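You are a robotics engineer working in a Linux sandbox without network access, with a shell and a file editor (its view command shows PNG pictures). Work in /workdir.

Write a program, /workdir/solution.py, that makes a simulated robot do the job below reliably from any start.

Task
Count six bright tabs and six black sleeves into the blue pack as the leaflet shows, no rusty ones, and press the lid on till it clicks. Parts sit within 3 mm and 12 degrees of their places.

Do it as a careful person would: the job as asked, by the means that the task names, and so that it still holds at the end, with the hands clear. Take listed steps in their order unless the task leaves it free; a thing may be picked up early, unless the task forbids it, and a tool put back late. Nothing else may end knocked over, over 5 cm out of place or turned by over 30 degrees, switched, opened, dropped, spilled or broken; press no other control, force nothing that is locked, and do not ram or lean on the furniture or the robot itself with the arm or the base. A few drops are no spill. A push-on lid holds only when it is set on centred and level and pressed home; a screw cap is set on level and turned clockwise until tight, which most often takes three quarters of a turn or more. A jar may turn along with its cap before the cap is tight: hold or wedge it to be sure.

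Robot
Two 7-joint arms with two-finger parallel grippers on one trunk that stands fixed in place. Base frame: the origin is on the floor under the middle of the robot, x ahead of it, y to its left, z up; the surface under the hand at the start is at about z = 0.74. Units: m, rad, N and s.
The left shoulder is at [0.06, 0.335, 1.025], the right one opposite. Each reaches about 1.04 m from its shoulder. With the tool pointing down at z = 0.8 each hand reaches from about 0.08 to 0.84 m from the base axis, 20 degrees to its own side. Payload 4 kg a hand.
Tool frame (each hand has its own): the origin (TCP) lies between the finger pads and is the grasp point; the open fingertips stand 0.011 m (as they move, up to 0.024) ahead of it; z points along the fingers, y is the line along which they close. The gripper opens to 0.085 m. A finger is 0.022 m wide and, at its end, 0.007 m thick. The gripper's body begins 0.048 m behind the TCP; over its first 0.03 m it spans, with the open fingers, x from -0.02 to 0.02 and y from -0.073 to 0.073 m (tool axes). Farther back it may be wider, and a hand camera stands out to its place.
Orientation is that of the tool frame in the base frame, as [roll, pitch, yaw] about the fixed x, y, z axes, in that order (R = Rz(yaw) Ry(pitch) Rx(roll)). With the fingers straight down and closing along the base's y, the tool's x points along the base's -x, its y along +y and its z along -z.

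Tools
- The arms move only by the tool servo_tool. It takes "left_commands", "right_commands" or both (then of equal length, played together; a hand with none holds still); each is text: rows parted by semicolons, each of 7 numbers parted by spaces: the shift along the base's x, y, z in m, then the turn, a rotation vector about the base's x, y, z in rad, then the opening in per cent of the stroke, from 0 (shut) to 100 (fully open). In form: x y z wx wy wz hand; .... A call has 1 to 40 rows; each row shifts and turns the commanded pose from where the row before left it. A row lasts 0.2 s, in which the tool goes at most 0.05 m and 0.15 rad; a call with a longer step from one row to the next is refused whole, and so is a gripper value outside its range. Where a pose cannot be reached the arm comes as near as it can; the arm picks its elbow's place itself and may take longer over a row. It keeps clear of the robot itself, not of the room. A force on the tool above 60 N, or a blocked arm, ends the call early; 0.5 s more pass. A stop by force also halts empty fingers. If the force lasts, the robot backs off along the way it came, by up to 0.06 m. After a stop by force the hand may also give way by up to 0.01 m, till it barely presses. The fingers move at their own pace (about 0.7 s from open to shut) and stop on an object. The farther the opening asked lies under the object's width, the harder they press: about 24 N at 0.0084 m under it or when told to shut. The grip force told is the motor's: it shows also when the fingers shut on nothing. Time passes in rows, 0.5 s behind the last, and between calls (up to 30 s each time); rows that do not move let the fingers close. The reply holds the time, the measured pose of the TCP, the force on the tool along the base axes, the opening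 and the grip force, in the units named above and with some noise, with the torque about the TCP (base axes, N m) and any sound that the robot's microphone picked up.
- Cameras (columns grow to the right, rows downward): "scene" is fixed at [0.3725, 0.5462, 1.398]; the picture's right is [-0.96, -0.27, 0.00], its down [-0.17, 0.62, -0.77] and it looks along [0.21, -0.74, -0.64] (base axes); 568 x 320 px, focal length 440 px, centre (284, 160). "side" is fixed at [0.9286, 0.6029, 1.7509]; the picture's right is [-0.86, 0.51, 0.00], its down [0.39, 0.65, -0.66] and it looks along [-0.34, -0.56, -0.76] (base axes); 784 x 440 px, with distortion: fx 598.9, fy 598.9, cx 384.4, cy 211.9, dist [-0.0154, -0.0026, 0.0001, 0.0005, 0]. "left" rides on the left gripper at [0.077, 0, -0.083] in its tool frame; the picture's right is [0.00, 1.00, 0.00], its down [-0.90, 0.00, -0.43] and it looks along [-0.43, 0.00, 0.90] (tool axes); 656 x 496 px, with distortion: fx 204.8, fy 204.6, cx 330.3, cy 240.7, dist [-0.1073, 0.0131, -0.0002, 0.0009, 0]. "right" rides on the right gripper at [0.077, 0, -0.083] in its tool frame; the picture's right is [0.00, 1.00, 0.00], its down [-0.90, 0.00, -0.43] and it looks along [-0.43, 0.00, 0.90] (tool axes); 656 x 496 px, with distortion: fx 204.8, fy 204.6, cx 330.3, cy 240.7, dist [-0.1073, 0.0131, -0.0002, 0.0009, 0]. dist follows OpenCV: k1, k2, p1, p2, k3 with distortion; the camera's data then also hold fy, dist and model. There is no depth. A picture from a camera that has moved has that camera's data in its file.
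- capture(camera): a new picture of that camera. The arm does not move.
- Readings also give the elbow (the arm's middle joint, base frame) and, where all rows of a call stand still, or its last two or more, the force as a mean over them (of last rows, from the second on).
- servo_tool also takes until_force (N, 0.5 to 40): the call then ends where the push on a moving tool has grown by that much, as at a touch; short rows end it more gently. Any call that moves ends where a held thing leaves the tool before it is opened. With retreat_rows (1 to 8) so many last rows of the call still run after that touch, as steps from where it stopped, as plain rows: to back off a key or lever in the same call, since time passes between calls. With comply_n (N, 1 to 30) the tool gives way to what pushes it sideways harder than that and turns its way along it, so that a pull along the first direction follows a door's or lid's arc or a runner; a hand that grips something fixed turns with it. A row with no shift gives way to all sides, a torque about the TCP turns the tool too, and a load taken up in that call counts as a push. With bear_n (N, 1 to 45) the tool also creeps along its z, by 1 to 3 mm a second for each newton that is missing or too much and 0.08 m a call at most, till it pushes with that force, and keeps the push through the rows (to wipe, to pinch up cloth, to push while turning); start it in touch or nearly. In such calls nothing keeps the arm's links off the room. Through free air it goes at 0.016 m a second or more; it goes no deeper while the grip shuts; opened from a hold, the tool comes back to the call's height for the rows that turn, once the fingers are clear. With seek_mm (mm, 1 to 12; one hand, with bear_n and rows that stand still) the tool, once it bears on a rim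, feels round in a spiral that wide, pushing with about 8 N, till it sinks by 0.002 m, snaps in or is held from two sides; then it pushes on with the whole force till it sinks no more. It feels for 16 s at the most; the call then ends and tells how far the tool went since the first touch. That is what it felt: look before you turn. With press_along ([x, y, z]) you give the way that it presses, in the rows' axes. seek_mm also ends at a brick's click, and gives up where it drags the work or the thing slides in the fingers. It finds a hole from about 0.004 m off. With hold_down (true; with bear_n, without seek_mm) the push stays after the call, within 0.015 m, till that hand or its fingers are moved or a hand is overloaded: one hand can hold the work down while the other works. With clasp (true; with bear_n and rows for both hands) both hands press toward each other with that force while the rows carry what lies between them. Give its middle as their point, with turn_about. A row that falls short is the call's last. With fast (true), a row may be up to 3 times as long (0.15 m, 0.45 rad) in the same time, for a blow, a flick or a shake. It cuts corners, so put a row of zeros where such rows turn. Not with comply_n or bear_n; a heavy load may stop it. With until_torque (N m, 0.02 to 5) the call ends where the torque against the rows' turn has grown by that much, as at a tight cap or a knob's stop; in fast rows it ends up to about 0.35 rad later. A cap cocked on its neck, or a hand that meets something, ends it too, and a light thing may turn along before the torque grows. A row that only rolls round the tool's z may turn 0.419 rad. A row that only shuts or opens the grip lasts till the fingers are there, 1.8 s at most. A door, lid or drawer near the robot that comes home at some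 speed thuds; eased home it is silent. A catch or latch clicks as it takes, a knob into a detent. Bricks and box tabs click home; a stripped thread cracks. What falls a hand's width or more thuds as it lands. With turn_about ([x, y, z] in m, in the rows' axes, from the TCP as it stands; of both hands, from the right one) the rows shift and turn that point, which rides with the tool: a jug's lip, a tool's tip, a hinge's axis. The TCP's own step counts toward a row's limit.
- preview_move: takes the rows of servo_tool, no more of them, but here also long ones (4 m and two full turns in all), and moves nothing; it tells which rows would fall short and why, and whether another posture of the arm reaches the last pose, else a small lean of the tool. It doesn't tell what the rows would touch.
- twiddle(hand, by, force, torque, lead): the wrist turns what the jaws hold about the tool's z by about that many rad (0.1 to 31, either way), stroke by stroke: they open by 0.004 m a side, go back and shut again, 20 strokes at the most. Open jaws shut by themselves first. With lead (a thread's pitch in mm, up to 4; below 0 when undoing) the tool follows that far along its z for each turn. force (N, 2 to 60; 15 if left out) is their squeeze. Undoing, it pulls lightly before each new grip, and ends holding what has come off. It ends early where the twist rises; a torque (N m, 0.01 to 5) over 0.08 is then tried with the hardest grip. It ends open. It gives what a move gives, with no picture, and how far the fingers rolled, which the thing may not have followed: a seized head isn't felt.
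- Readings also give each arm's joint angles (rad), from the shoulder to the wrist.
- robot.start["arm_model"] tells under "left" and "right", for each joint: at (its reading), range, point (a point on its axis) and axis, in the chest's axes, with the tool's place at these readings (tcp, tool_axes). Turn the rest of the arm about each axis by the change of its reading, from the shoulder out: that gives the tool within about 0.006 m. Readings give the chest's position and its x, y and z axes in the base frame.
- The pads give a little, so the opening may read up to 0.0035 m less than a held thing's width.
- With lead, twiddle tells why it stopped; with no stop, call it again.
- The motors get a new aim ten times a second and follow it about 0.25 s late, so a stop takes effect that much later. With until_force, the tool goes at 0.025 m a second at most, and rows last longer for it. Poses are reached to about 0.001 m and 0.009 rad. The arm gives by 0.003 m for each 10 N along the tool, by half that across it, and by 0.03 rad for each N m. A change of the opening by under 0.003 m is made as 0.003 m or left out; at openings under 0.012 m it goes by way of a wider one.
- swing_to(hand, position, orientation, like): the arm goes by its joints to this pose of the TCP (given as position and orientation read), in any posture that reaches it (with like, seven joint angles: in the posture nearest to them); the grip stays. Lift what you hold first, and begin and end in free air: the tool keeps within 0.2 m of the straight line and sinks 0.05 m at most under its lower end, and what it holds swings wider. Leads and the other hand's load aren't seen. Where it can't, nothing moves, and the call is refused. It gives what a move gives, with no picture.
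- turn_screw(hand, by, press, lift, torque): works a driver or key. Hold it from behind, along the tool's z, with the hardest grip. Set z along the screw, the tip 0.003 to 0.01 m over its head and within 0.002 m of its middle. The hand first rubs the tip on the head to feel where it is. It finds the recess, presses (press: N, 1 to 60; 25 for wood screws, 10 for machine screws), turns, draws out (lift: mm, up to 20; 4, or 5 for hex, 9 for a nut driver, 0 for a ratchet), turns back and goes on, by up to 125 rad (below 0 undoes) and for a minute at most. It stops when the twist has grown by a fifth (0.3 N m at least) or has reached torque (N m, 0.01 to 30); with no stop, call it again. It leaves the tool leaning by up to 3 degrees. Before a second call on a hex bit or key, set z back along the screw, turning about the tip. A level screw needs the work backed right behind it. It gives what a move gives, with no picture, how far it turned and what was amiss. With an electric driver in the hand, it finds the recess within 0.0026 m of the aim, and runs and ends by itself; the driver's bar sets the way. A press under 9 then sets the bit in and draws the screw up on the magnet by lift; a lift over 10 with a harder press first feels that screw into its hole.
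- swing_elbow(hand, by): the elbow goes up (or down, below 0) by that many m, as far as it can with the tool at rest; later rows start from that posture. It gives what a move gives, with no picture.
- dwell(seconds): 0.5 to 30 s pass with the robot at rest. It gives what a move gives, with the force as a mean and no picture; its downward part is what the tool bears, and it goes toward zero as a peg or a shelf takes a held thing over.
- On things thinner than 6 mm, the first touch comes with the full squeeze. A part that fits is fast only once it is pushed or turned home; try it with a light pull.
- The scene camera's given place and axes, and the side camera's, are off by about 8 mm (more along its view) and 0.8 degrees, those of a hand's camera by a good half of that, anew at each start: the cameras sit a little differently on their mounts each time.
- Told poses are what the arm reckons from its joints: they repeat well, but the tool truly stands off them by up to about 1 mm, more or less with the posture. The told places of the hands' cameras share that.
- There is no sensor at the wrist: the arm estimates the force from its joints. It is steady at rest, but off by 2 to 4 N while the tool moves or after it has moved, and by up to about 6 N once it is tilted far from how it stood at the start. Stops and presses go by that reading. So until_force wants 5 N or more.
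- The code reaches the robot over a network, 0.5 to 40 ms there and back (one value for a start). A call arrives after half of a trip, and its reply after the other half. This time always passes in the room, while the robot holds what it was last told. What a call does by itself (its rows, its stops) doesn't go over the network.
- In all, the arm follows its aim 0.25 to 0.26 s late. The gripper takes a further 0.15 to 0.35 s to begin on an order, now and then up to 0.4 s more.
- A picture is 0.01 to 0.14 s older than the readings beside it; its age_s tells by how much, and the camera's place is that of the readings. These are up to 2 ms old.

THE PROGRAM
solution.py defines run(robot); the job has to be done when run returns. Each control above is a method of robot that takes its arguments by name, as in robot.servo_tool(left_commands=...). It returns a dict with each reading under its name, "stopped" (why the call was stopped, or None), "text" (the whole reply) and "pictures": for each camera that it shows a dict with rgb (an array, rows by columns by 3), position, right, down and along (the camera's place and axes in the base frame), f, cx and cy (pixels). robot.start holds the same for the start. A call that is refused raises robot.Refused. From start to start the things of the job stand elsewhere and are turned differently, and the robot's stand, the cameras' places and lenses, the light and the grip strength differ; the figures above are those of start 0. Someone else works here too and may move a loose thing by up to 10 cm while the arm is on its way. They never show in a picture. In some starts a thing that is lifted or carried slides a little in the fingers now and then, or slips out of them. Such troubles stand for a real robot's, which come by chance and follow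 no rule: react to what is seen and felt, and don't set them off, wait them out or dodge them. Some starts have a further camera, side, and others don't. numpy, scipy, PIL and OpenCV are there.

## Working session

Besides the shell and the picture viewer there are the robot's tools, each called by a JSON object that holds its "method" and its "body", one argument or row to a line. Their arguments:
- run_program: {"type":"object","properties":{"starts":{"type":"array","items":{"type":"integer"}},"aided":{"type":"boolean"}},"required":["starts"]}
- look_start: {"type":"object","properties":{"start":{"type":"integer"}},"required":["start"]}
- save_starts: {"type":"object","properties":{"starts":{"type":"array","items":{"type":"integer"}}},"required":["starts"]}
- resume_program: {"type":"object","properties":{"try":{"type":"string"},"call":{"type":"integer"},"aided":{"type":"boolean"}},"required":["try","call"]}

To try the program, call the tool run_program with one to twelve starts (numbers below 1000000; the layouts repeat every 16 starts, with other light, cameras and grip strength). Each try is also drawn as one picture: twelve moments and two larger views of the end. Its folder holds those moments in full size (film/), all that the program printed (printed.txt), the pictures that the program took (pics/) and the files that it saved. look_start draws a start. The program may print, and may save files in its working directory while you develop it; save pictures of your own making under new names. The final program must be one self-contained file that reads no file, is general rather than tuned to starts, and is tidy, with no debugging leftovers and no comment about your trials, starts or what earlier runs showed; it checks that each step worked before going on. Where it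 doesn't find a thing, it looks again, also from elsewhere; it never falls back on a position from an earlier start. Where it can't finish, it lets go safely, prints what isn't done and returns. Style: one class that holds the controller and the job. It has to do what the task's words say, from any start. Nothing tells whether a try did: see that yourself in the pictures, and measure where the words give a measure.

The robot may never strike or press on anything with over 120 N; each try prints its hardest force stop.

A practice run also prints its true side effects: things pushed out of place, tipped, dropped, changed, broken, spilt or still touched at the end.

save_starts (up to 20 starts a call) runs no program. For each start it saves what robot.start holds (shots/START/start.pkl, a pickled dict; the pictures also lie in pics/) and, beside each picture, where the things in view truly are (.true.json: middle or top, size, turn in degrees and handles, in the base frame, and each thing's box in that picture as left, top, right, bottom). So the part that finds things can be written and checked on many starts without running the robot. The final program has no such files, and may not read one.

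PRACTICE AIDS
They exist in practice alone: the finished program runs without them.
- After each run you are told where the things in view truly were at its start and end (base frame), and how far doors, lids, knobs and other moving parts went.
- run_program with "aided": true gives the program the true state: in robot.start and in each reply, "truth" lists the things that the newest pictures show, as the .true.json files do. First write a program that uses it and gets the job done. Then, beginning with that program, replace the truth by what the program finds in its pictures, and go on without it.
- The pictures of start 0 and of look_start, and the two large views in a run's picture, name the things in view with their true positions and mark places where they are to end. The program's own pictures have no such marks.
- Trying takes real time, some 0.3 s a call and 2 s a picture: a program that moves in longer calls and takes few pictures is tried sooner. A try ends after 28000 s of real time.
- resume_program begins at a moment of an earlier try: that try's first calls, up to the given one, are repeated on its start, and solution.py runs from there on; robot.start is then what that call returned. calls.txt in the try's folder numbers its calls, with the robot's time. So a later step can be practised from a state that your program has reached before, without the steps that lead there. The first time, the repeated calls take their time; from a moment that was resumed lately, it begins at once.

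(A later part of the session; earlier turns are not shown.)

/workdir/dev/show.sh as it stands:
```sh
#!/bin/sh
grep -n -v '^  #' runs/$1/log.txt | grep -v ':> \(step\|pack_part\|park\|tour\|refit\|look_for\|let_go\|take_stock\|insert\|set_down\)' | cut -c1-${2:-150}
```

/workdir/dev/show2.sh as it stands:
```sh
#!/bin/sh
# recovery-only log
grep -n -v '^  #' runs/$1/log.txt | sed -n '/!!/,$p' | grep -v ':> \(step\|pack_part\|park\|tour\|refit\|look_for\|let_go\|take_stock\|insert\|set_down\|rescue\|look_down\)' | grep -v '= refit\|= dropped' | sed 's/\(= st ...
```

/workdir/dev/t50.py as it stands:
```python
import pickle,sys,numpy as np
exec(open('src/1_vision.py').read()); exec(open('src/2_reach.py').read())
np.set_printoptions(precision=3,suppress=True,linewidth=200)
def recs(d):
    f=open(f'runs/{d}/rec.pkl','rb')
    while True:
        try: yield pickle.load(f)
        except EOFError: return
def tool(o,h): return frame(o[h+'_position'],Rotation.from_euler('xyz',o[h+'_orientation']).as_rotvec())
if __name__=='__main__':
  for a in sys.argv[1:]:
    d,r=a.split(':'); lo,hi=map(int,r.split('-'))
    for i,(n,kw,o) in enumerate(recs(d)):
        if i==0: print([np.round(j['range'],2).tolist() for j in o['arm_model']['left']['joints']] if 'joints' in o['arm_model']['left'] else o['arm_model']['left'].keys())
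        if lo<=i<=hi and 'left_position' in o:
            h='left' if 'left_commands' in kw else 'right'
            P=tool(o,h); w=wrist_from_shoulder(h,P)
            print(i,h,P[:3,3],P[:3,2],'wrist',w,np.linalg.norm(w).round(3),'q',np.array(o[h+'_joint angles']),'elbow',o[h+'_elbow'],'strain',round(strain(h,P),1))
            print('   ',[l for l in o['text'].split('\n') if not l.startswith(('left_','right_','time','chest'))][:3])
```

{"method": "run_program", "body": {
  "starts": [65,66,67,68,69,70,71,72,73,74,75,76],
  "aided": true
}}

```text
start 65: the program ran to its end; ended at 551 s after 339 calls; force stops 0; side effects: none; picture: runs/025_start65/film.png
truly, at the start (base frame, m): black plastic sleeve middle [0.694, 0.15, 0.759], turned 138.0 degrees; black plastic sleeve middle [0.519, 0.13, 0.759], turned 156.0 degrees; black plastic sleeve middle [0.509, -0.04, 0.75], turned 109.0 degrees; black plastic sleeve middle [0.757, -0.089, 0.75], turned 66.0 degrees; black plastic sleeve middle [0.743, -0.212, 0.759], turned -94.0 degrees; black plastic sleeve middle [0.541, -0.137, 0.759], turned 25.0 degrees; clear pack lid middle [0.713, 0.008, 0.765], turned -84.0 degrees; blue pack middle [0.608, -0.027, 0.755], turned -86.0 degrees; counting work board middle [0.637, -0.025, 0.75], turned -86.0 degrees
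truly, at the end (base frame, m): bright steel tab middle [0.621, -0.015, 0.765], turned -86.0 degrees; black plastic sleeve middle [0.592, 0.007, 0.762], turned 94.0 degrees; bright steel tab middle [0.619, 0.009, 0.765], turned -86.0 degrees; black plastic sleeve middle [0.593, -0.016, 0.762], turned 94.0 degrees; bright steel tab middle [0.618, 0.033, 0.765], turned -86.0 degrees; black plastic sleeve middle [0.596, -0.039, 0.762], turned 94.0 degrees; black plastic sleeve middle [0.59, 0.03, 0.762], turned 94.0 degrees; bright steel tab middle [0.623, -0.038, 0.765], turned -86.0 degrees; bright steel tab middle [0.624, -0.061, 0.765], turned -86.0 degrees; black plastic sleeve middle [0.598, -0.087, 0.762], turned -87.0 degrees; black plastic sleeve middle [0.597, -0.064, 0.762], turned 92.0 degrees; bright steel tab middle [0.625, -0.085, 0.765], turned -86.0 degrees; clear pack lid middle [0.607, -0.027, 0.768], turned -86.0 degrees; rusty reject tab middle [0.592, 0.139, 0.764], turned -86.0 degrees; rusty reject tab middle [0.662, -0.173, 0.764], turned -86.0 degrees; blue pack middle [0.607, -0.027, 0.755], turned -86.0 degrees
Setback: no sleeve was found within reach.
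Done: six tabs and six sleeves are packed, and the lid clicked.
cpu 25

start 66: the program ran to its end; ended at 956 s after 572 calls; force stops 0; side effects: none; picture: runs/025_start66/film.png
truly, at the start (base frame, m): bright steel tab middle [0.575, 0.194, 0.764], turned -91.0 degrees; black plastic sleeve middle [0.501, -0.038, 0.759], turned 55.0 degrees; black plastic sleeve middle [0.501, 0.131, 0.759], turned 77.0 degrees; bright steel tab middle [0.623, 0.139, 0.764], turned -91.0 degrees; black plastic sleeve middle [0.52, 0.099, 0.759], turned -126.0 degrees; black plastic sleeve middle [0.595, 0.059, 0.759], turned -71.0 degrees; bright steel tab middle [0.566, -0.212, 0.764], turned -91.0 degrees; bright steel tab middle [0.565, -0.248, 0.764], turned -91.0 degrees; black plastic sleeve middle [0.519, -0.258, 0.759], turned 94.0 degrees; black plastic sleeve middle [0.747, -0.114, 0.75], turned 22.0 degrees; bright steel tab middle [0.615, -0.267, 0.764], turned -91.0 degrees; clear pack lid middle [0.673, -0.006, 0.765], turned 71.0 degrees; rusty reject tab middle [0.573, 0.122, 0.764], turned -91.0 degrees; rusty reject tab middle [0.616, -0.195, 0.764], turned -91.0 degrees; blue pack middle [0.575, -0.045, 0.755], turned -91.0 degrees; counting work board middle [0.604, -0.046, 0.75], turned -91.0 degrees
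truly, at the end (base frame, m): bright steel tab middle [0.582, 0.021, 0.762], turned -88.0 degrees; black plastic sleeve middle [0.562, 0.014, 0.762], turned 89.0 degrees; bright steel tab middle [0.588, -0.033, 0.765], turned -91.0 degrees; black plastic sleeve middle [0.561, -0.033, 0.762], turned 88.0 degrees; bright steel tab middle [0.589, -0.01, 0.765], turned -91.0 degrees; black plastic sleeve middle [0.562, -0.009, 0.762], turned -92.0 degrees; black plastic sleeve middle [0.56, -0.104, 0.762], turned -91.0 degrees; bright steel tab middle [0.588, -0.057, 0.765], turned -91.0 degrees; bright steel tab middle [0.587, -0.081, 0.765], turned -91.0 degrees; black plastic sleeve middle [0.561, -0.056, 0.762], turned 89.0 degrees; black plastic sleeve middle [0.56, -0.08, 0.762], turned 88.0 degrees; bright steel tab middle [0.587, -0.104, 0.765], turned -91.0 degrees; clear pack lid middle [0.574, -0.045, 0.768], turned 89.0 degrees; rusty reject tab middle [0.573, 0.122, 0.764], turned -91.0 degrees; rusty reject tab middle [0.616, -0.195, 0.764], turned -91.0 degrees; blue pack middle [0.574, -0.045, 0.755], turned -91.0 degrees
Setback: a part slipped from the fingers.
Setback: no bright tab was found within reach.
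Setback: no bright tab was found within reach.
Setback: no bright tab was found within reach.
Setback: no bright tab was found within reach.
Done: six tabs and six sleeves are packed, and the lid clicked.
cpu 154

start 67: the program ran to its end; ended at 473 s after 275 calls; force stops 0; side effects: none; picture: runs/025_start67/film.png
truly, at the start (base frame, m): black plastic sleeve middle [0.717, 0.15, 0.759], turned 0.0 degrees; black plastic sleeve middle [0.541, 0.19, 0.759], turned 26.0 degrees; black plastic sleeve middle [0.693, 0.137, 0.759], turned -17.0 degrees; black plastic sleeve middle [0.666, 0.183, 0.759], turned -100.0 degrees; bright steel tab middle [0.598, -0.16, 0.764], turned -88.0 degrees; bright steel tab middle [0.599, -0.196, 0.764], turned -88.0 degrees; black plastic sleeve middle [0.693, -0.245, 0.759], turned 47.0 degrees; black plastic sleeve middle [0.541, -0.211, 0.759], turned -29.0 degrees; bright steel tab middle [0.649, -0.213, 0.764], turned -88.0 degrees; clear pack lid middle [0.739, -0.085, 0.765], turned 84.0 degrees; rusty reject tab middle [0.589, 0.174, 0.764], turned -88.0 degrees; blue pack middle [0.598, 0.007, 0.755], turned -88.0 degrees; rusty reject tab middle [0.647, -0.141, 0.764], turned -88.0 degrees; counting work board middle [0.628, 0.008, 0.75], turned -88.0 degrees
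truly, at the end (base frame, m): bright steel tab middle [0.612, 0.02, 0.765], turned -88.0 degrees; black plastic sleeve middle [0.583, 0.067, 0.762], turned -88.0 degrees; bright steel tab middle [0.61, 0.044, 0.765], turned -88.0 degrees; black plastic sleeve middle [0.584, 0.043, 0.762], turned -89.0 degrees; bright steel tab middle [0.609, 0.068, 0.765], turned -88.0 degrees; black plastic sleeve middle [0.585, -0.004, 0.762], turned -88.0 degrees; black plastic sleeve middle [0.585, 0.02, 0.762], turned -89.0 degrees; bright steel tab middle [0.613, -0.003, 0.765], turned -88.0 degrees; bright steel tab middle [0.614, -0.026, 0.765], turned -88.0 degrees; black plastic sleeve middle [0.587, -0.051, 0.762], turned 92.0 degrees; black plastic sleeve middle [0.587, -0.027, 0.762], turned 92.0 degrees; bright steel tab middle [0.614, -0.05, 0.765], turned -88.0 degrees; clear pack lid middle [0.598, 0.008, 0.768], turned 92.0 degrees; rusty reject tab middle [0.589, 0.174, 0.764], turned -88.0 degrees; rusty reject tab middle [0.647, -0.141, 0.764], turned -88.0 degrees; blue pack middle [0.598, 0.008, 0.755], turned -88.0 degrees
Done: six tabs and six sleeves are packed, and the lid clicked.
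cpu 18

start 68: the program ran to its end; ended at 512 s after 299 calls; force stops 0; side effects: none; picture: runs/025_start68/film.png
truly, at the start (base frame, m): bright steel tab middle [0.686, 0.121, 0.764], turned -97.0 degrees; black plastic sleeve middle [0.781, 0.182, 0.75], turned -172.0 degrees; black plastic sleeve middle [0.835, 0.04, 0.744], turned 83.0 degrees; black plastic sleeve middle [0.606, -0.131, 0.759], turned -149.0 degrees; black plastic sleeve middle [0.617, -0.217, 0.759], turned -86.0 degrees; black plastic sleeve middle [0.623, -0.06, 0.759], turned -27.0 degrees; black plastic sleeve middle [0.708, -0.021, 0.759], turned -9.0 degrees; clear pack lid middle [0.767, -0.228, 0.765], turned -108.0 degrees; blue pack middle [0.663, -0.117, 0.755], turned -97.0 degrees; counting work board middle [0.693, -0.121, 0.75], turned -97.0 degrees
truly, at the end (base frame, m): bright steel tab middle [0.68, -0.084, 0.765], turned -97.0 degrees; black plastic sleeve middle [0.657, -0.057, 0.762], turned 90.0 degrees; bright steel tab middle [0.679, -0.107, 0.765], turned -97.0 degrees; black plastic sleeve middle [0.643, -0.174, 0.762], turned 83.0 degrees; bright steel tab middle [0.683, -0.06, 0.765], turned -97.0 degrees; black plastic sleeve middle [0.646, -0.151, 0.762], turned -97.0 degrees; black plastic sleeve middle [0.648, -0.127, 0.762], turned -97.0 degrees; bright steel tab middle [0.676, -0.131, 0.765], turned -97.0 degrees; bright steel tab middle [0.672, -0.154, 0.765], turned -97.0 degrees; black plastic sleeve middle [0.651, -0.104, 0.762], turned 82.0 degrees; black plastic sleeve middle [0.654, -0.081, 0.762], turned 83.0 degrees; bright steel tab middle [0.67, -0.177, 0.765], turned -97.0 degrees; clear pack lid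 middle [0.663, -0.117, 0.768], turned -97.0 degrees; rusty reject tab middle [0.691, -0.27, 0.764], turned -97.0 degrees; blue pack middle [0.663, -0.117, 0.755], turned -97.0 degrees; counting work board middle [0.693, -0.121, 0.75], turned -97.0 degrees
Done: six tabs and six sleeves are packed, and the lid clicked.
cpu 19

start 69: the program ran to its end; ended at 532 s after 314 calls; force stops 0; side effects: none; picture: runs/025_start69/film.png
truly, at the start (base frame, m): bright steel tab middle [0.666, 0.233, 0.764], turned -87.0 degrees; black plastic sleeve middle [0.572, 0.193, 0.75], turned 83.0 degrees; bright steel tab middle [0.671, 0.125, 0.764], turned -87.0 degrees; black plastic sleeve middle [0.599, 0.083, 0.759], turned 120.0 degrees; bright steel tab middle [0.719, 0.181, 0.764], turned -87.0 degrees; black plastic sleeve middle [0.829, 0.132, 0.75], turned -53.0 degrees; black plastic sleeve middle [0.635, -0.179, 0.759], turned 126.0 degrees; bright steel tab middle [0.684, -0.172, 0.764], turned -87.0 degrees; bright steel tab middle [0.686, -0.208, 0.764], turned -87.0 degrees; black plastic sleeve middle [0.774, -0.234, 0.759], turned 84.0 degrees; black plastic sleeve middle [0.585, -0.038, 0.75], turned 4.0 degrees; bright steel tab middle [0.737, -0.224, 0.764], turned -87.0 degrees; clear pack lid middle [0.774, -0.001, 0.765], turned -87.0 degrees; rusty reject tab middle [0.669, 0.161, 0.764], turned -87.0 degrees; rusty reject tab middle [0.733, -0.152, 0.764], turned -87.0 degrees; blue pack middle [0.682, -0.005, 0.755], turned -87.0 degrees
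truly, at the end (base frame, m): bright steel tab middle [0.694, 0.007, 0.765], turned -87.0 degrees; black plastic sleeve middle [0.669, 0.005, 0.762], turned 93.0 degrees; bright steel tab middle [0.693, 0.03, 0.765], turned -87.0 degrees; black plastic sleeve middle [0.667, 0.028, 0.762], turned 93.0 degrees; bright steel tab middle [0.691, 0.054, 0.765], turned -87.0 degrees; black plastic sleeve middle [0.666, 0.053, 0.762], turned -87.0 degrees; black plastic sleeve middle [0.671, -0.042, 0.762], turned 94.0 degrees; bright steel tab middle [0.698, -0.04, 0.765], turned -87.0 degrees; bright steel tab middle [0.695, -0.017, 0.765], turned -87.0 degrees; black plastic sleeve middle [0.672, -0.066, 0.762], turned 93.0 degrees; black plastic sleeve middle [0.67, -0.019, 0.762], turned 95.0 degrees; bright steel tab middle [0.699, -0.064, 0.765], turned -87.0 degrees; clear pack lid middle [0.682, -0.006, 0.768], turned -87.0 degrees; rusty reject tab middle [0.733, -0.152, 0.764], turned -87.0 degrees
Done: six tabs and six sleeves are packed, and the lid clicked.
cpu 20

start 70: the program ran to its end; ended at 498 s after 291 calls; force stops 0; side effects: none; picture: runs/025_start70/film.png
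truly, at the start (base frame, m): bright steel tab middle [0.621, 0.12, 0.764], turned -93.0 degrees; black plastic sleeve middle [0.781, -0.176, 0.75], turned 78.0 degrees; bright steel tab middle [0.615, 0.012, 0.764], turned -93.0 degrees; black plastic sleeve middle [0.559, 0.021, 0.759], turned 125.0 degrees; bright steel tab middle [0.668, 0.063, 0.764], turned -93.0 degrees; black plastic sleeve middle [0.733, 0.104, 0.759], turned -19.0 degrees; black plastic sleeve middle [0.577, 0.044, 0.759], turned -38.0 degrees; bright steel tab middle [0.597, -0.285, 0.764], turned -93.0 degrees; bright steel tab middle [0.595, -0.321, 0.764], turned -93.0 degrees; black plastic sleeve middle [0.622, -0.024, 0.759], turned 89.0 degrees; black plastic sleeve middle [0.547, -0.049, 0.759], turned -173.0 degrees; bright steel tab middle [0.644, -0.342, 0.764], turned -93.0 degrees; clear pack lid middle [0.745, -0.058, 0.765], turned -87.0 degrees; blue pack middle [0.612, -0.119, 0.755], turned -93.0 degrees; rusty reject tab middle [0.617, 0.048, 0.764], turned -93.0 degrees; counting work board middle [0.642, -0.12, 0.75], turned -93.0 degrees
truly, at the end (base frame, m): bright steel tab middle [0.63, -0.083, 0.765], turned -93.0 degrees; black plastic sleeve middle [0.597, -0.175, 0.762], turned 86.0 degrees; bright steel tab middle [0.628, -0.106, 0.765], turned -94.0 degrees; black plastic sleeve middle [0.605, -0.058, 0.762], turned 87.0 degrees; bright steel tab middle [0.631, -0.06, 0.765], turned -93.0 degrees; black plastic sleeve middle [0.602, -0.105, 0.762], turned -93.0 degrees; black plastic sleeve middle [0.603, -0.081, 0.762], turned -94.0 degrees; bright steel tab middle [0.627, -0.129, 0.765], turned -94.0 degrees; bright steel tab middle [0.626,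 -0.154, 0.765], turned -93.0 degrees; black plastic sleeve middle [0.598, -0.152, 0.762], turned 87.0 degrees; black plastic sleeve middle [0.6, -0.129, 0.762], turned -93.0 degrees; bright steel tab middle [0.624, -0.177, 0.765], turned -93.0 degrees; clear pack lid middle [0.613, -0.117, 0.768], turned -93.0 degrees; rusty reject tab middle [0.648, -0.27, 0.764], turned -93.0 degrees; blue pack middle [0.613, -0.117, 0.755], turned -93.0 degrees; counting work board middle [0.642, -0.12, 0.75], turned -93.0 degrees
Done: six tabs and six sleeves are packed, and the lid clicked.
cpu 20

start 71: the program ran to its end; ended at 534 s after 310 calls; force stops 0; side effects: none; picture: runs/025_start71/film.png
truly, at the start (base frame, m): black plastic sleeve middle [0.716, -0.181, 0.759], turned 138.0 degrees; black plastic sleeve middle [0.581, 0.122, 0.759], turned -34.0 degrees; black plastic sleeve middle [0.619, 0.21, 0.75], turned 179.0 degrees; black plastic sleeve middle [0.796, -0.226, 0.75], turned -82.0 degrees; black plastic sleeve middle [0.545, -0.014, 0.744], turned 93.0 degrees; black plastic sleeve middle [0.583, -0.322, 0.759], turned 17.0 degrees; clear pack lid middle [0.756, -0.059, 0.765], turned -106.0 degrees; blue pack middle [0.641, -0.084, 0.755], turned -87.0 degrees; counting work board middle [0.671, -0.083, 0.75], turned -87.0 degrees
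truly, at the end (base frame, m): bright steel tab middle [0.651, -0.049, 0.765], turned -87.0 degrees; black plastic sleeve middle [0.629, -0.12, 0.762], turned -87.0 degrees; bright steel tab middle [0.654, -0.072, 0.765], turned -87.0 degrees; black plastic sleeve middle [0.627, -0.074, 0.762], turned -87.0 degrees; bright steel tab middle [0.652, -0.025, 0.765], turned -87.0 degrees; black plastic sleeve middle [0.625, -0.051, 0.762], turned 96.0 degrees; black plastic sleeve middle [0.624, -0.027, 0.762], turned -86.0 degrees; bright steel tab middle [0.655, -0.096, 0.765], turned -87.0 degrees; bright steel tab middle [0.656, -0.12, 0.765], turned -87.0 degrees; black plastic sleeve middle [0.63, -0.145, 0.762], turned 93.0 degrees; black plastic sleeve middle [0.627, -0.097, 0.762], turned 91.0 degrees; bright steel tab middle [0.656, -0.143, 0.765], turned -87.0 degrees; clear pack lid middle [0.64, -0.085, 0.768], turned -87.0 degrees; rusty reject tab middle [0.628, 0.082, 0.764], turned -87.0 degrees; rusty reject tab middle [0.693, -0.231, 0.764], turned -87.0 degrees; blue pack middle [0.64, -0.085, 0.755], turned -87.0 degrees
Done: six tabs and six sleeves are packed, and the lid clicked.
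cpu 19

start 72: the program ran to its end; ended at 547 s after 324 calls; force stops 0; side effects: none; picture: runs/025_start72/film.png
truly, at the start (base frame, m): bright steel tab middle [0.681, 0.189, 0.764], turned -94.0 degrees; black plastic sleeve middle [0.761, 0.214, 0.759], turned -133.0 degrees; bright steel tab middle [0.673, 0.081, 0.764], turned -94.0 degrees; black plastic sleeve middle [0.584, 0.213, 0.75], turned 67.0 degrees; bright steel tab middle [0.727, 0.132, 0.764], turned -94.0 degrees; black plastic sleeve middle [0.63, -0.209, 0.759], turned -84.0 degrees; black plastic sleeve middle [0.559, -0.284, 0.75], turned 54.0 degrees; black plastic sleeve middle [0.832, -0.049, 0.75], turned -48.0 degrees; black plastic sleeve middle [0.644, -0.328, 0.75], turned 35.0 degrees; clear pack lid middle [0.761, -0.056, 0.765], turned -94.0 degrees; blue pack middle [0.669, -0.05, 0.755], turned -94.0 degrees; counting work board middle [0.699, -0.052, 0.75], turned -94.0 degrees; rusty reject tab middle [0.676, 0.117, 0.764], turned -94.0 degrees
truly, at the end (base frame, m): bright steel tab middle [0.683, -0.039, 0.765], turned -94.0 degrees; black plastic sleeve middle [0.659, -0.015, 0.762], turned -94.0 degrees; bright steel tab middle [0.686, -0.016, 0.765], turned -94.0 degrees; black plastic sleeve middle [0.657, -0.038, 0.762], turned 85.0 degrees; bright steel tab middle [0.688, 0.007, 0.765], turned -94.0 degrees; black plastic sleeve middle [0.652, -0.109, 0.762], turned -94.0 degrees; black plastic sleeve middle [0.655, -0.061, 0.762], turned 85.0 degrees; bright steel tab middle [0.678, -0.11, 0.765], turned -94.0 degrees; bright steel tab middle [0.683, -0.063, 0.765], turned -94.0 degrees; black plastic sleeve middle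 [0.661, 0.009, 0.762], turned -93.0 degrees; black plastic sleeve middle [0.654, -0.085, 0.762], turned 84.0 degrees; bright steel tab middle [0.68, -0.086, 0.765], turned -94.0 degrees; clear pack lid middle [0.669, -0.05, 0.768], turned -94.0 degrees; rusty reject tab middle [0.703, -0.201, 0.764], turned -94.0 degrees; rusty reject tab middle [0.676, 0.117, 0.764], turned -94.0 degrees; blue pack middle [0.669, -0.05, 0.755], turned -94.0 degrees
Done: six tabs and six sleeves are packed, and the lid clicked.
cpu 23

start 73: the program ran to its end; ended at 2610 s after 1810 calls; force stops 0; side effects: none; picture: runs/025_start73/film.png
truly, at the start (base frame, m): bright steel tab middle [0.674, 0.107, 0.764], turned -94.0 degrees; black plastic sleeve middle [0.641, -0.23, 0.759], turned 29.0 degrees; bright steel tab middle [0.667, 0.0, 0.764], turned -94.0 degrees; black plastic sleeve middle [0.52, -0.177, 0.75], turned -2.0 degrees; bright steel tab middle [0.72, 0.05, 0.764], turned -94.0 degrees; black plastic sleeve middle [0.748, 0.049, 0.759], turned -13.0 degrees; black plastic sleeve middle [0.742, -0.261, 0.759], turned 34.0 degrees; black plastic sleeve middle [0.603, -0.085, 0.759], turned -84.0 degrees; black plastic sleeve middle [0.572, -0.122, 0.744], turned 76.0 degrees; clear pack lid middle [0.756, -0.107, 0.765], turned -82.0 degrees; blue pack middle [0.663, -0.131, 0.755], turned -94.0 degrees; counting work board middle [0.693, -0.133, 0.75], turned -94.0 degrees; rusty reject tab middle [0.669, 0.036, 0.764], turned -94.0 degrees; counted pack leaflet middle [0.944, -0.223, 0.873], turned -91.0 degrees
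truly, at the end (base frame, m): bright steel tab middle [0.679, -0.098, 0.765], turned -94.0 degrees; black plastic sleeve middle [0.65, -0.144, 0.762], turned 86.0 degrees; bright steel tab middle [0.678, -0.121, 0.765], turned -94.0 degrees; black plastic sleeve middle [0.649, -0.167, 0.762], turned 85.0 degrees; bright steel tab middle [0.681, -0.074, 0.765], turned -94.0 degrees; black plastic sleeve middle [0.653, -0.097, 0.762], turned -94.0 degrees; black plastic sleeve middle [0.647, -0.19, 0.762], turned 86.0 degrees; bright steel tab middle [0.676, -0.145, 0.765], turned -94.0 degrees; bright steel tab middle [0.675, -0.169, 0.765], turned -94.0 degrees; black plastic sleeve middle [0.652, -0.12, 0.762], turned -94.0 degrees; black plastic sleeve middle [0.661, -0.07, 0.767], turned 93.0 degrees; bright steel tab middle [0.673, -0.192, 0.765], turned -94.0 degrees; clear pack lid middle [0.535, 0.116, 0.756], turned -97.0 degrees; rusty reject tab middle [0.697, -0.283, 0.764], turned -94.0 degrees; blue pack middle [0.664, -0.132, 0.755], turned -94.0 degrees; counting work board middle [0.693, -0.133, 0.75], turned -94.0 degrees
Setback: a part slipped from the fingers.
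Setback: the right arm fell short.
Setback: a part doesn't go into its place.
Setback: a part doesn't go into its place.
Setback: a part doesn't go into its place.
Setback: a part doesn't go into its place.
Setback: a part doesn't go into its place.
Setback: the lid isn't where it was.
Setback: a part doesn't go into its place.
Setback: a part slipped from the fingers.
Setback: a part doesn't go into its place.
Setback: a part doesn't go into its place.
Setback: a part doesn't go into its place.
Setback: a part slipped from the fingers.
Setback: a part doesn't go into its place.
Setback: the right arm fell short.
Setback: a part doesn't go into its place.
Not done: 0 tabs and 0 sleeves are missing from the pack, and the lid isn't pressed on.
cpu 102

start 74: the program ran to its end; ended at 569 s after 346 calls; force stops 0; side effects: none; picture: runs/025_start74/film.png
truly, at the start (base frame, m): bright steel tab middle [0.68, 0.135, 0.764], turned -94.0 degrees; black plastic sleeve middle [0.761, 0.104, 0.759], turned 126.0 degrees; black plastic sleeve middle [0.575, -0.004, 0.75], turned 178.0 degrees; black plastic sleeve middle [0.775, 0.022, 0.759], turned 129.0 degrees; black plastic sleeve middle [0.587, -0.336, 0.759], turned -50.0 degrees; black plastic sleeve middle [0.654, -0.205, 0.759], turned 48.0 degrees; black plastic sleeve middle [0.682, -0.426, 0.75], turned -119.0 degrees; clear pack lid middle [0.786, -0.21, 0.765], turned 86.0 degrees; blue pack middle [0.67, -0.104, 0.755], turned -94.0 degrees
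truly, at the end (base frame, m): bright steel tab middle [0.685, -0.069, 0.765], turned -95.0 degrees; black plastic sleeve middle [0.658, -0.067, 0.762], turned 87.0 degrees; bright steel tab middle [0.684, -0.093, 0.765], turned -94.0 degrees; black plastic sleeve middle [0.656, -0.091, 0.762], turned -94.0 degrees; bright steel tab middle [0.686, -0.045, 0.765], turned -94.0 degrees; black plastic sleeve middle [0.66, -0.044, 0.762], turned -94.0 degrees; black plastic sleeve middle [0.651, -0.161, 0.762], turned 84.0 degrees; bright steel tab middle [0.68, -0.14, 0.765], turned -92.0 degrees; bright steel tab middle [0.682, -0.116, 0.765], turned -92.0 degrees; black plastic sleeve middle [0.654, -0.115, 0.762], turned 86.0 degrees; black plastic sleeve middle [0.653, -0.138, 0.762], turned -94.0 degrees; bright steel tab middle [0.678, -0.164, 0.765], turned -94.0 degrees; clear pack lid middle [0.669, -0.104, 0.768], turned 86.0 degrees; rusty reject tab middle [0.705, -0.255, 0.764], turned -94.0 degrees; blue pack middle [0.669, -0.104, 0.755], turned -94.0 degrees; rusty reject tab middle [0.676, 0.063, 0.764], turned -94.0 degrees
Setback: a part slipped from the fingers.
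Done: six tabs and six sleeves are packed, and the lid clicked.
cpu 26

start 75: the program ran to its end; ended at 542 s after 314 calls; force stops 0; side effects: none; picture: runs/025_start75/film.png
truly, at the start (base frame, m): bright steel tab middle [0.654, 0.254, 0.764], turned -85.0 degrees; black plastic sleeve middle [0.593, 0.233, 0.759], turned 65.0 degrees; bright steel tab middle [0.663, 0.146, 0.764], turned -85.0 degrees; black plastic sleeve middle [0.576, 0.156, 0.745], turned 98.0 degrees; bright steel tab middle [0.709, 0.205, 0.764], turned -85.0 degrees; black plastic sleeve middle [0.611, 0.326, 0.75], turned -107.0 degrees; black plastic sleeve middle [0.595, -0.111, 0.75], turned 66.0 degrees; bright steel tab middle [0.689, -0.15, 0.764], turned -85.0 degrees; bright steel tab middle [0.692, -0.186, 0.764], turned -85.0 degrees; black plastic sleeve middle [0.658, -0.094, 0.759], turned 73.0 degrees; black plastic sleeve middle [0.851, -0.152, 0.75], turned 115.0 degrees; bright steel tab middle [0.744, -0.2, 0.764], turned -85.0 degrees; clear pack lid middle [0.701, -0.316, 0.756], turned -153.0 degrees; rusty reject tab middle [0.66, 0.182, 0.764], turned -85.0 degrees; blue pack middle [0.68, 0.016, 0.755], turned -85.0 degrees; rusty reject tab middle [0.737, -0.128, 0.764], turned -85.0 degrees
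truly, at the end (base frame, m): bright steel tab middle [0.691, 0.029, 0.765], turned -85.0 degrees; black plastic sleeve middle [0.665, 0.026, 0.762], turned 94.0 degrees; bright steel tab middle [0.689, 0.052, 0.765], turned -85.0 degrees; black plastic sleeve middle [0.661, 0.073, 0.762], turned -85.0 degrees; bright steel tab middle [0.688, 0.075, 0.765], turned -85.0 degrees; black plastic sleeve middle [0.662, 0.05, 0.762], turned -86.0 degrees; black plastic sleeve middle [0.666, 0.003, 0.762], turned 95.0 degrees; bright steel tab middle [0.695, -0.019, 0.765], turned -84.0 degrees; bright steel tab middle [0.692, 0.004, 0.765], turned -85.0 degrees; black plastic sleeve middle [0.669, -0.021, 0.762], turned 95.0 degrees; black plastic sleeve middle [0.671, -0.045, 0.762], turned 98.0 degrees; bright steel tab middle [0.698, -0.043, 0.765], turned -85.0 degrees; clear pack lid middle [0.678, 0.015, 0.768], turned -85.0 degrees; rusty reject tab middle [0.66, 0.182, 0.764], turned -85.0 degrees; rusty reject tab middle [0.737, -0.128, 0.764], turned -85.0 degrees
Done: six tabs and six sleeves are packed, and the lid clicked.
cpu 19

start 76: the program ran to its end; ended at 702 s after 417 calls; force stops 0; side effects: none; picture: runs/025_start76/film.png
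truly, at the start (base frame, m): bright steel tab middle [0.676, 0.25, 0.764], turned -89.0 degrees; black plastic sleeve middle [0.627, 0.21, 0.759], turned 17.0 degrees; bright steel tab middle [0.678, 0.142, 0.764], turned -89.0 degrees; black plastic sleeve middle [0.625, 0.185, 0.759], turned -101.0 degrees; bright steel tab middle [0.727, 0.197, 0.764], turned -89.0 degrees; black plastic sleeve middle [0.836, 0.085, 0.744], turned 90.0 degrees; black plastic sleeve middle [0.596, -0.178, 0.75], turned -2.0 degrees; black plastic sleeve middle [0.692, -0.286, 0.75], turned -116.0 degrees; clear pack lid middle [0.781, 0.208, 0.765], turned 88.0 degrees; rusty reject tab middle [0.677, 0.178, 0.764], turned -89.0 degrees; blue pack middle [0.686, 0.011, 0.755], turned -89.0 degrees; counting work board middle [0.716, 0.012, 0.75], turned -89.0 degrees
truly, at the end (base frame, m): bright steel tab middle [0.699, 0.023, 0.765], turned -89.0 degrees; black plastic sleeve middle [0.671, 0.047, 0.762], turned -89.0 degrees; bright steel tab middle [0.699, 0.048, 0.765], turned -89.0 degrees; black plastic sleeve middle [0.672, 0.023, 0.762], turned -89.0 degrees; bright steel tab middle [0.699, 0.07, 0.765], turned -89.0 degrees; black plastic sleeve middle [0.672, 0.071, 0.762], turned 91.0 degrees; black plastic sleeve middle [0.673, -0.047, 0.762], turned 91.0 degrees; bright steel tab middle [0.7, -0.024, 0.765], turned -89.0 degrees; bright steel tab middle [0.699, 0.0, 0.765], turned -89.0 degrees; black plastic sleeve middle [0.672, 0.0, 0.762], turned 90.0 degrees; black plastic sleeve middle [0.673, -0.023, 0.762], turned -89.0 degrees; bright steel tab middle [0.701, -0.047, 0.765], turned -89.0 degrees; clear pack lid middle [0.685, 0.012, 0.768], turned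 91.0 degrees; rusty reject tab middle [0.677, 0.178, 0.764], turned -89.0 degrees; rusty reject tab middle [0.735, -0.137, 0.764], turned -89.0 degrees
Setback: the right arm was stopped on its way.
Setback: the right arm was stopped on its way.
Done: six tabs and six sleeves are packed, and the lid clicked.
cpu 29
```

```bash
cd /workdir && for s in 65 66 76; do echo "== $s"; sh dev/show2.sh 025_start$s | head -16 | cut -c1-200; done; echo == 73;  sh dev/show.sh 025_start73 260 | sed -n '/!!/,$p' | grep -v '= left' | head -8; grep -n -B6 '!! step' runs/025_start66/log.txt | head -8 | cut -c1-220;  grep -n -B6 '!! step' runs/025_start73/log.txt | head -8 | cut -c1-220; grep -n -B3 '!! step' runs/025_start76/log.txt | cut -c1-260; grep -n '= stock' runs/025_start65/log.txt | cut -c1-400
```

```text
== 65

386:!! step no sleeve was found within reach
429:= stock RR 111111011111 None
435:> pick right cost2.4 lean9/9 (72,117,750,y-3 s0.80) [-0.0] [0.1]
458:> pick right cost1.9 lean0/0 (-102,-197,750,y155 s0.80) [0.7] [0.4]
481:> pick_lid right cost0.4 lean0/0 (50,-175,756,y-0 s0.56)
486:> pick right cost0.4 lean0/0 (49,-175,756,y-0 s0.56) [-0.4]
494:= lid (49,-175,756,y-0 s0.56) (50,-175,756,y0,t0) [2.5]
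506:> press_lid right [-1.0]
== 66

168:!! step a part slipped from the fingers
213:= stock RbR 001111000000 (-65,-19,775,y-174 s1.62)
227:= flat None (-65,-19,775,y0,t0)
251:> make_room no bright tab was found within reach
252:!! step no bright tab was found within reach
295:= stock RR 011111000000 (-65,-19,775,y-178 s1.46)
309:= flat None (-66,-19,775,y0,t0)
326:> pick left cost2.0 lean0/0 (-174,-107,759,y169 s0.94) [0.2] [0.1]
391:= stock RR 011111001000 (-66,-19,775,y-174 s1.50)
422:> pick left cost1.9 lean0/0 (-142,-88,759,y146 s0.96) [-0.1] [-0.3]
487:= stock RR 011111011000 (-66,-19,775,y-178 s1.46)
518:> pick left cost1.9 lean0/0 (-4,-104,759,y146 s0.90) [-0.6] [0.5]
586:= stock RR 011111111000 (-66,-19,775,y-177 s1.34)
620:> pick right cost1.8 lean0/0 (214,-80,759,y5 s0.74) [-0.1] [-0.2]
650:> pick right cost3.5 lean11/11 (65,144,750,y114 s0.87) [-0.6] [-0.6]
== 76

424:!! step the right arm was stopped on its way
469:= stock RR 111111111110 None
527:> pick right cost10.7 lean54/36 (100,-150,744,y1 s0.94) [-0.4] [0.1]
551:> pick right cost2.1 lean0/0 (97,-195,750,y175 s0.94) [-0.6] [-0.6]
588:= lid (-193,70,764,y-3 s0.92) (-194,70,765,y177,t0) [0.2]
599:> pick_lid left cost0.9 lean0/0 (50,-220,756,y-0 s0.92)
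604:> pick left cost0.9 lean0/0 (50,-220,756,y1 s0.92) [-0.6]
609:= lid (50,-220,756,y1 s0.92) (50,-219,756,y181,t0) [3.7]
621:> press_lid left [0.6]
== 73
441:!! step a part slipped from the fingers
488:= stock RR 111111111111 lid (-139.6,-121.3,761.7,y0 s0.71) fallen None
490:> pick_lid left cost1.4 lean3/5 (-139.6,-121.3,761.7,y0 s0.71)
495:> pick left cost1.4 lean2/5 (-140.1,-122.3,761.9,y0 s0.71)
501:= lid (-140.1,-122.3,761.9,y0 s0.71) (-140.9,-120.8,762,y-0,t166)
514:> pick_lid right cost0.5 lean0/0 (-150.0,-220.0,756.0,y-0 s0.71)
519:> pick right cost0.5 lean0/0 (-152.2,-218.7,756.5,y-0 s0.71)
524:= lid (-152.2,-218.7,756.5,y-0 s0.71) (-151.4,-217.7,756,y-0,t180)
162-= left -0.5
163-  #116 servo l t=184.3 [0.5746, 0.1942, 0.7898] F [0.34, -0.02, -0.9] gap 0.0008 33.1   
164-> pack_part left cost1.0 lean0/0 (-239.4,-35.3,764.4,y-0 s0.00)
165-> insert left cost1.0 lean0/0 (-239.4,-35.3,764.4,y-0 s0.00)
166-  #117 servo l t=185.8 [0.5742, 0.1942, 0.8101] F [-0.4, -1.0, -2.0] gap 0.0008 33.0   
167-  #118 servo l t=187.9 [0.5885, -0.011, 0.8203] F [0.1, -0.3, -1.4] gap 0.0 29.2  stopped in row 9 (left hand): the held thing left the tool 
168:!! step a part slipped from the fingers
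--
435-= left -0.5
436-  #282 servo r t=468.5 [0.7532, -0.1058, 0.7834] F [-0.14, 0.67, 2.14] gap 0.0556 16.1   
437-= lid (-31.2,61.2,765.6,y12 s0.87) (-29.7,60.0,765,y12,t0)
438-> set_down right cost2.5 lean5/5 (-31.2,61.2,765.6,y12 s0.87)
439-  #283 servo r t=470.0 [0.7533, -0.1052, 0.8031] F [0.0, 1.2, -0.3] gap 0.0556 15.4   
440-  #284 servo r t=472.8 [0.4801, 0.0318, 0.7986] F [0.4, 1.7, -0.1] gap 0.0489 0.1  stopped in row 12 (right hand): the held thing left the tool 
441:!! step a part slipped from the fingers
--
421-  #272 servo r t=467.8 [0.5684, -0.0976, 0.7991] F [-0.8, -0.6, -1.1] gap 0.0176 0.2   
422-> step
423-  #273 servo r t=470.9 [0.5678, -0.126, 0.832] F [-0.3, -3.5, 1.4] gap 0.0328 0.0  stopped in row 9 (right hand): the arm was blocked (upper arm on something outside) {'the right upper arm leant on something, up to 29 N': '', 'stops so far': 1}
424:!! step the right arm was stopped on its way
--
471-> park left
472-  #309 servo l t=521.4 [0.3999, 0.271, 1.0006] F [0.0, 0.1, 1.6] gap 0.0852 0.3   {'stops so far': 1}
473-  #310 servo r t=524.9 [0.57, -0.1247, 0.808] F [-1.6, -4.5, 1.3] gap 0.0324 0.0  stopped in row 11 (right hand): the arm was blocked (upper arm on something outside) {'the right upper arm leant on something, up to 54 N': '', 'hardest press of base, trunk 
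474:!! step the right arm was stopped on its way
54:= stock bRbbbbRb 000000000000 (5.8,-128.9,750.5,y12 s0.98) (193.1,92.8,759.2,y161 s0.98) (104.9,-102.7,759.2,y98 s0.98) (-163.1,-107.8,759.2,y72 s0.97) (-170.9,68.0,759.2,y44 s0.93) (70.8,114.9,749.7,y55 L-0.04 s0.72) lid (-28.0,78.3,764.9,y2 s0.89) fallen None
429:= stock RR 111111011111 (71.8,115.5,750.5,y-3 s0.80) lid (50.5,-175.9,756.0,y-0 s0.56) fallen None
```

```bash
cd /workdir && grep -n '= packed' runs/025_start73/log.txt | tail -6 | cut -c1-200; sh dev/show.sh 025_start73 200 | awk -F: '$1>524 && $1<660' | awk '/= left/{printf " [%s]", $3; next}{printf "\n%s",$0}'; echo; sed -n 525,532p runs/025_start73/log.txt | cut -c1-200; python3 dev/t50.py 025_start76:272-273 025_start76:310-310 | cut -c1-420; sh dev/show.sh 025_start76 200 | awk -F: '$1>395 && $1<530'
```

```text
239:= packed (-10.9,-41.9,762,y-0,t0)
269:= packed (13.2,-42.3,762,y180,t0)
302:= packed (37.4,-43.7,762,y181,t0)
334:= packed (59.5,-44.2,762,y179,t0)
367:= packed (-33.9,-41.5,762,y-1,t0)
423:= packed (-56.9,-43.0,762,y180,t0)

530:!! step the right arm fell short [6.9]
582:= stock RR 111111111111 lid (-149.5,-217.8,756.2,y-1 s0.50) fallen None
588:> pick_lid right cost1.5 lean0/0 (-149.5,-217.8,756.2,y-1 s0.50)
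593:> pick right cost1.5 lean0/0 (-151.8,-218.9,756.4,y-1 s0.50) [-0.1]
598:= lid (-151.8,-218.9,756.4,y-1 s0.50) (-150.4,-218.6,756,y-0,t180) [9.7] [8.7] [8.7] [8.7] [8.5] [8.6] [8.7] [8.7] [8.8] [8.8] [8.8] [8.8]
> insert right cost0.5 lean0/0 (-152.2,-218.7,756.5,y-0 s0.71)
  #345 servo r t=560.0 [0.4843, 0.0335, 0.7922] F [-1.6, 2.0, -0.9] gap 0.0545 14.9   
  #346 servo r t=562.8 [0.6628, -0.1321, 0.8168] F [1.6, 0.0, 4.5] gap 0.0545 15.5   
  #347 servo r t=563.7 [0.6624, -0.1319, 0.8166] F [0.2, 0.0, 7.8] gap 0.0545 15.4   
  #348 servo r t=564.6 [0.6625, -0.1317, 0.8165] F [0.3, 0.2, 11.8] gap 0.0545 15.8   
!! step the right arm fell short
> let_go
  #349 servo r t=567.1 [0.4809, 0.0343, 0.7929] F [-1.1, 1.3, -0.8] gap 0.0545 15.1   
dict_keys(['at', 'range', 'point', 'axis', 'slides', 'tcp', 'tool_axes'])
272 right [ 0.568 -0.098  0.799] [ 0.001 -0.005 -1.   ] wrist [0.508 0.239 0.084] 0.568 q [ 0.579  0.85   0.272  1.41  -0.251  0.918  1.361] elbow [0.328, -0.161, 1.3013] strain 0.1
    ["right joints allow a turn about the tool's z of: [5.061, -2.618]"]
273 right [ 0.568 -0.126  0.832] [-0.024  0.765 -0.643] wrist [ 0.515 -0.028  0.006] 0.516 q [-0.199  0.923 -0.222  1.6   -0.895  0.956  2.318] elbow [0.387, -0.4021, 1.2799] strain 1.1
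    ["right joints allow a turn about the tool's z of: [5.585, -2.269]", 'the right upper arm leant on something, up to 29 N', 'stops so far: 1']
dict_keys(['at', 'range', 'point', 'axis', 'slides', 'tcp', 'tool_axes'])
310 right [ 0.57  -0.125  0.808] [-0.038  0.808 -0.588] wrist [ 0.522 -0.04  -0.035] 0.525 q [-0.182  1.007 -0.159  1.569 -0.988  1.03   2.461] elbow [0.408, -0.4001, 1.2509] strain 1.2
    ["right joints allow a turn about the tool's z of: [5.585, -2.094]", 'the right upper arm leant on something, up to 54 N', 'hardest press of base, trunk or arm so far: 51 N']
401:= packed (-60.2,-42.3,762,y181,t0)
408:= refit (281.3,46.2,744.0,y8 L1.00 s0.83) (282.0,46.4,744,y99,t90)
409:> pick right cost1.9 lean0/0 (281.3,46.2,744.0,y8 L1.00 s0.77)
413:= left -0.0
419:= left 0.3
424:!! step the right arm was stopped on its way
469:= stock RR 111111111110 (102.1,-149.9,744.0,y0 L1.00 s0.96) lid (-194.1,68.8,764.8,y-3 s0.94) fallen None
474:!! step the right arm was stopped on its way
519:= stock RR 111111111110 (102.3,-149.8,744.0,y1 L1.00 s0.94) lid (-194.1,68.6,764.6,y-3 s0.92) fallen None
526:= refit (100.5,-150.5,744.0,y1 L1.00 s1.00) (101.2,-150.2,744,y91,t90)
527:> pick right cost10.7 lean54/36 (100.5,-150.5,744.0,y1 L1.00 s0.94)
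```

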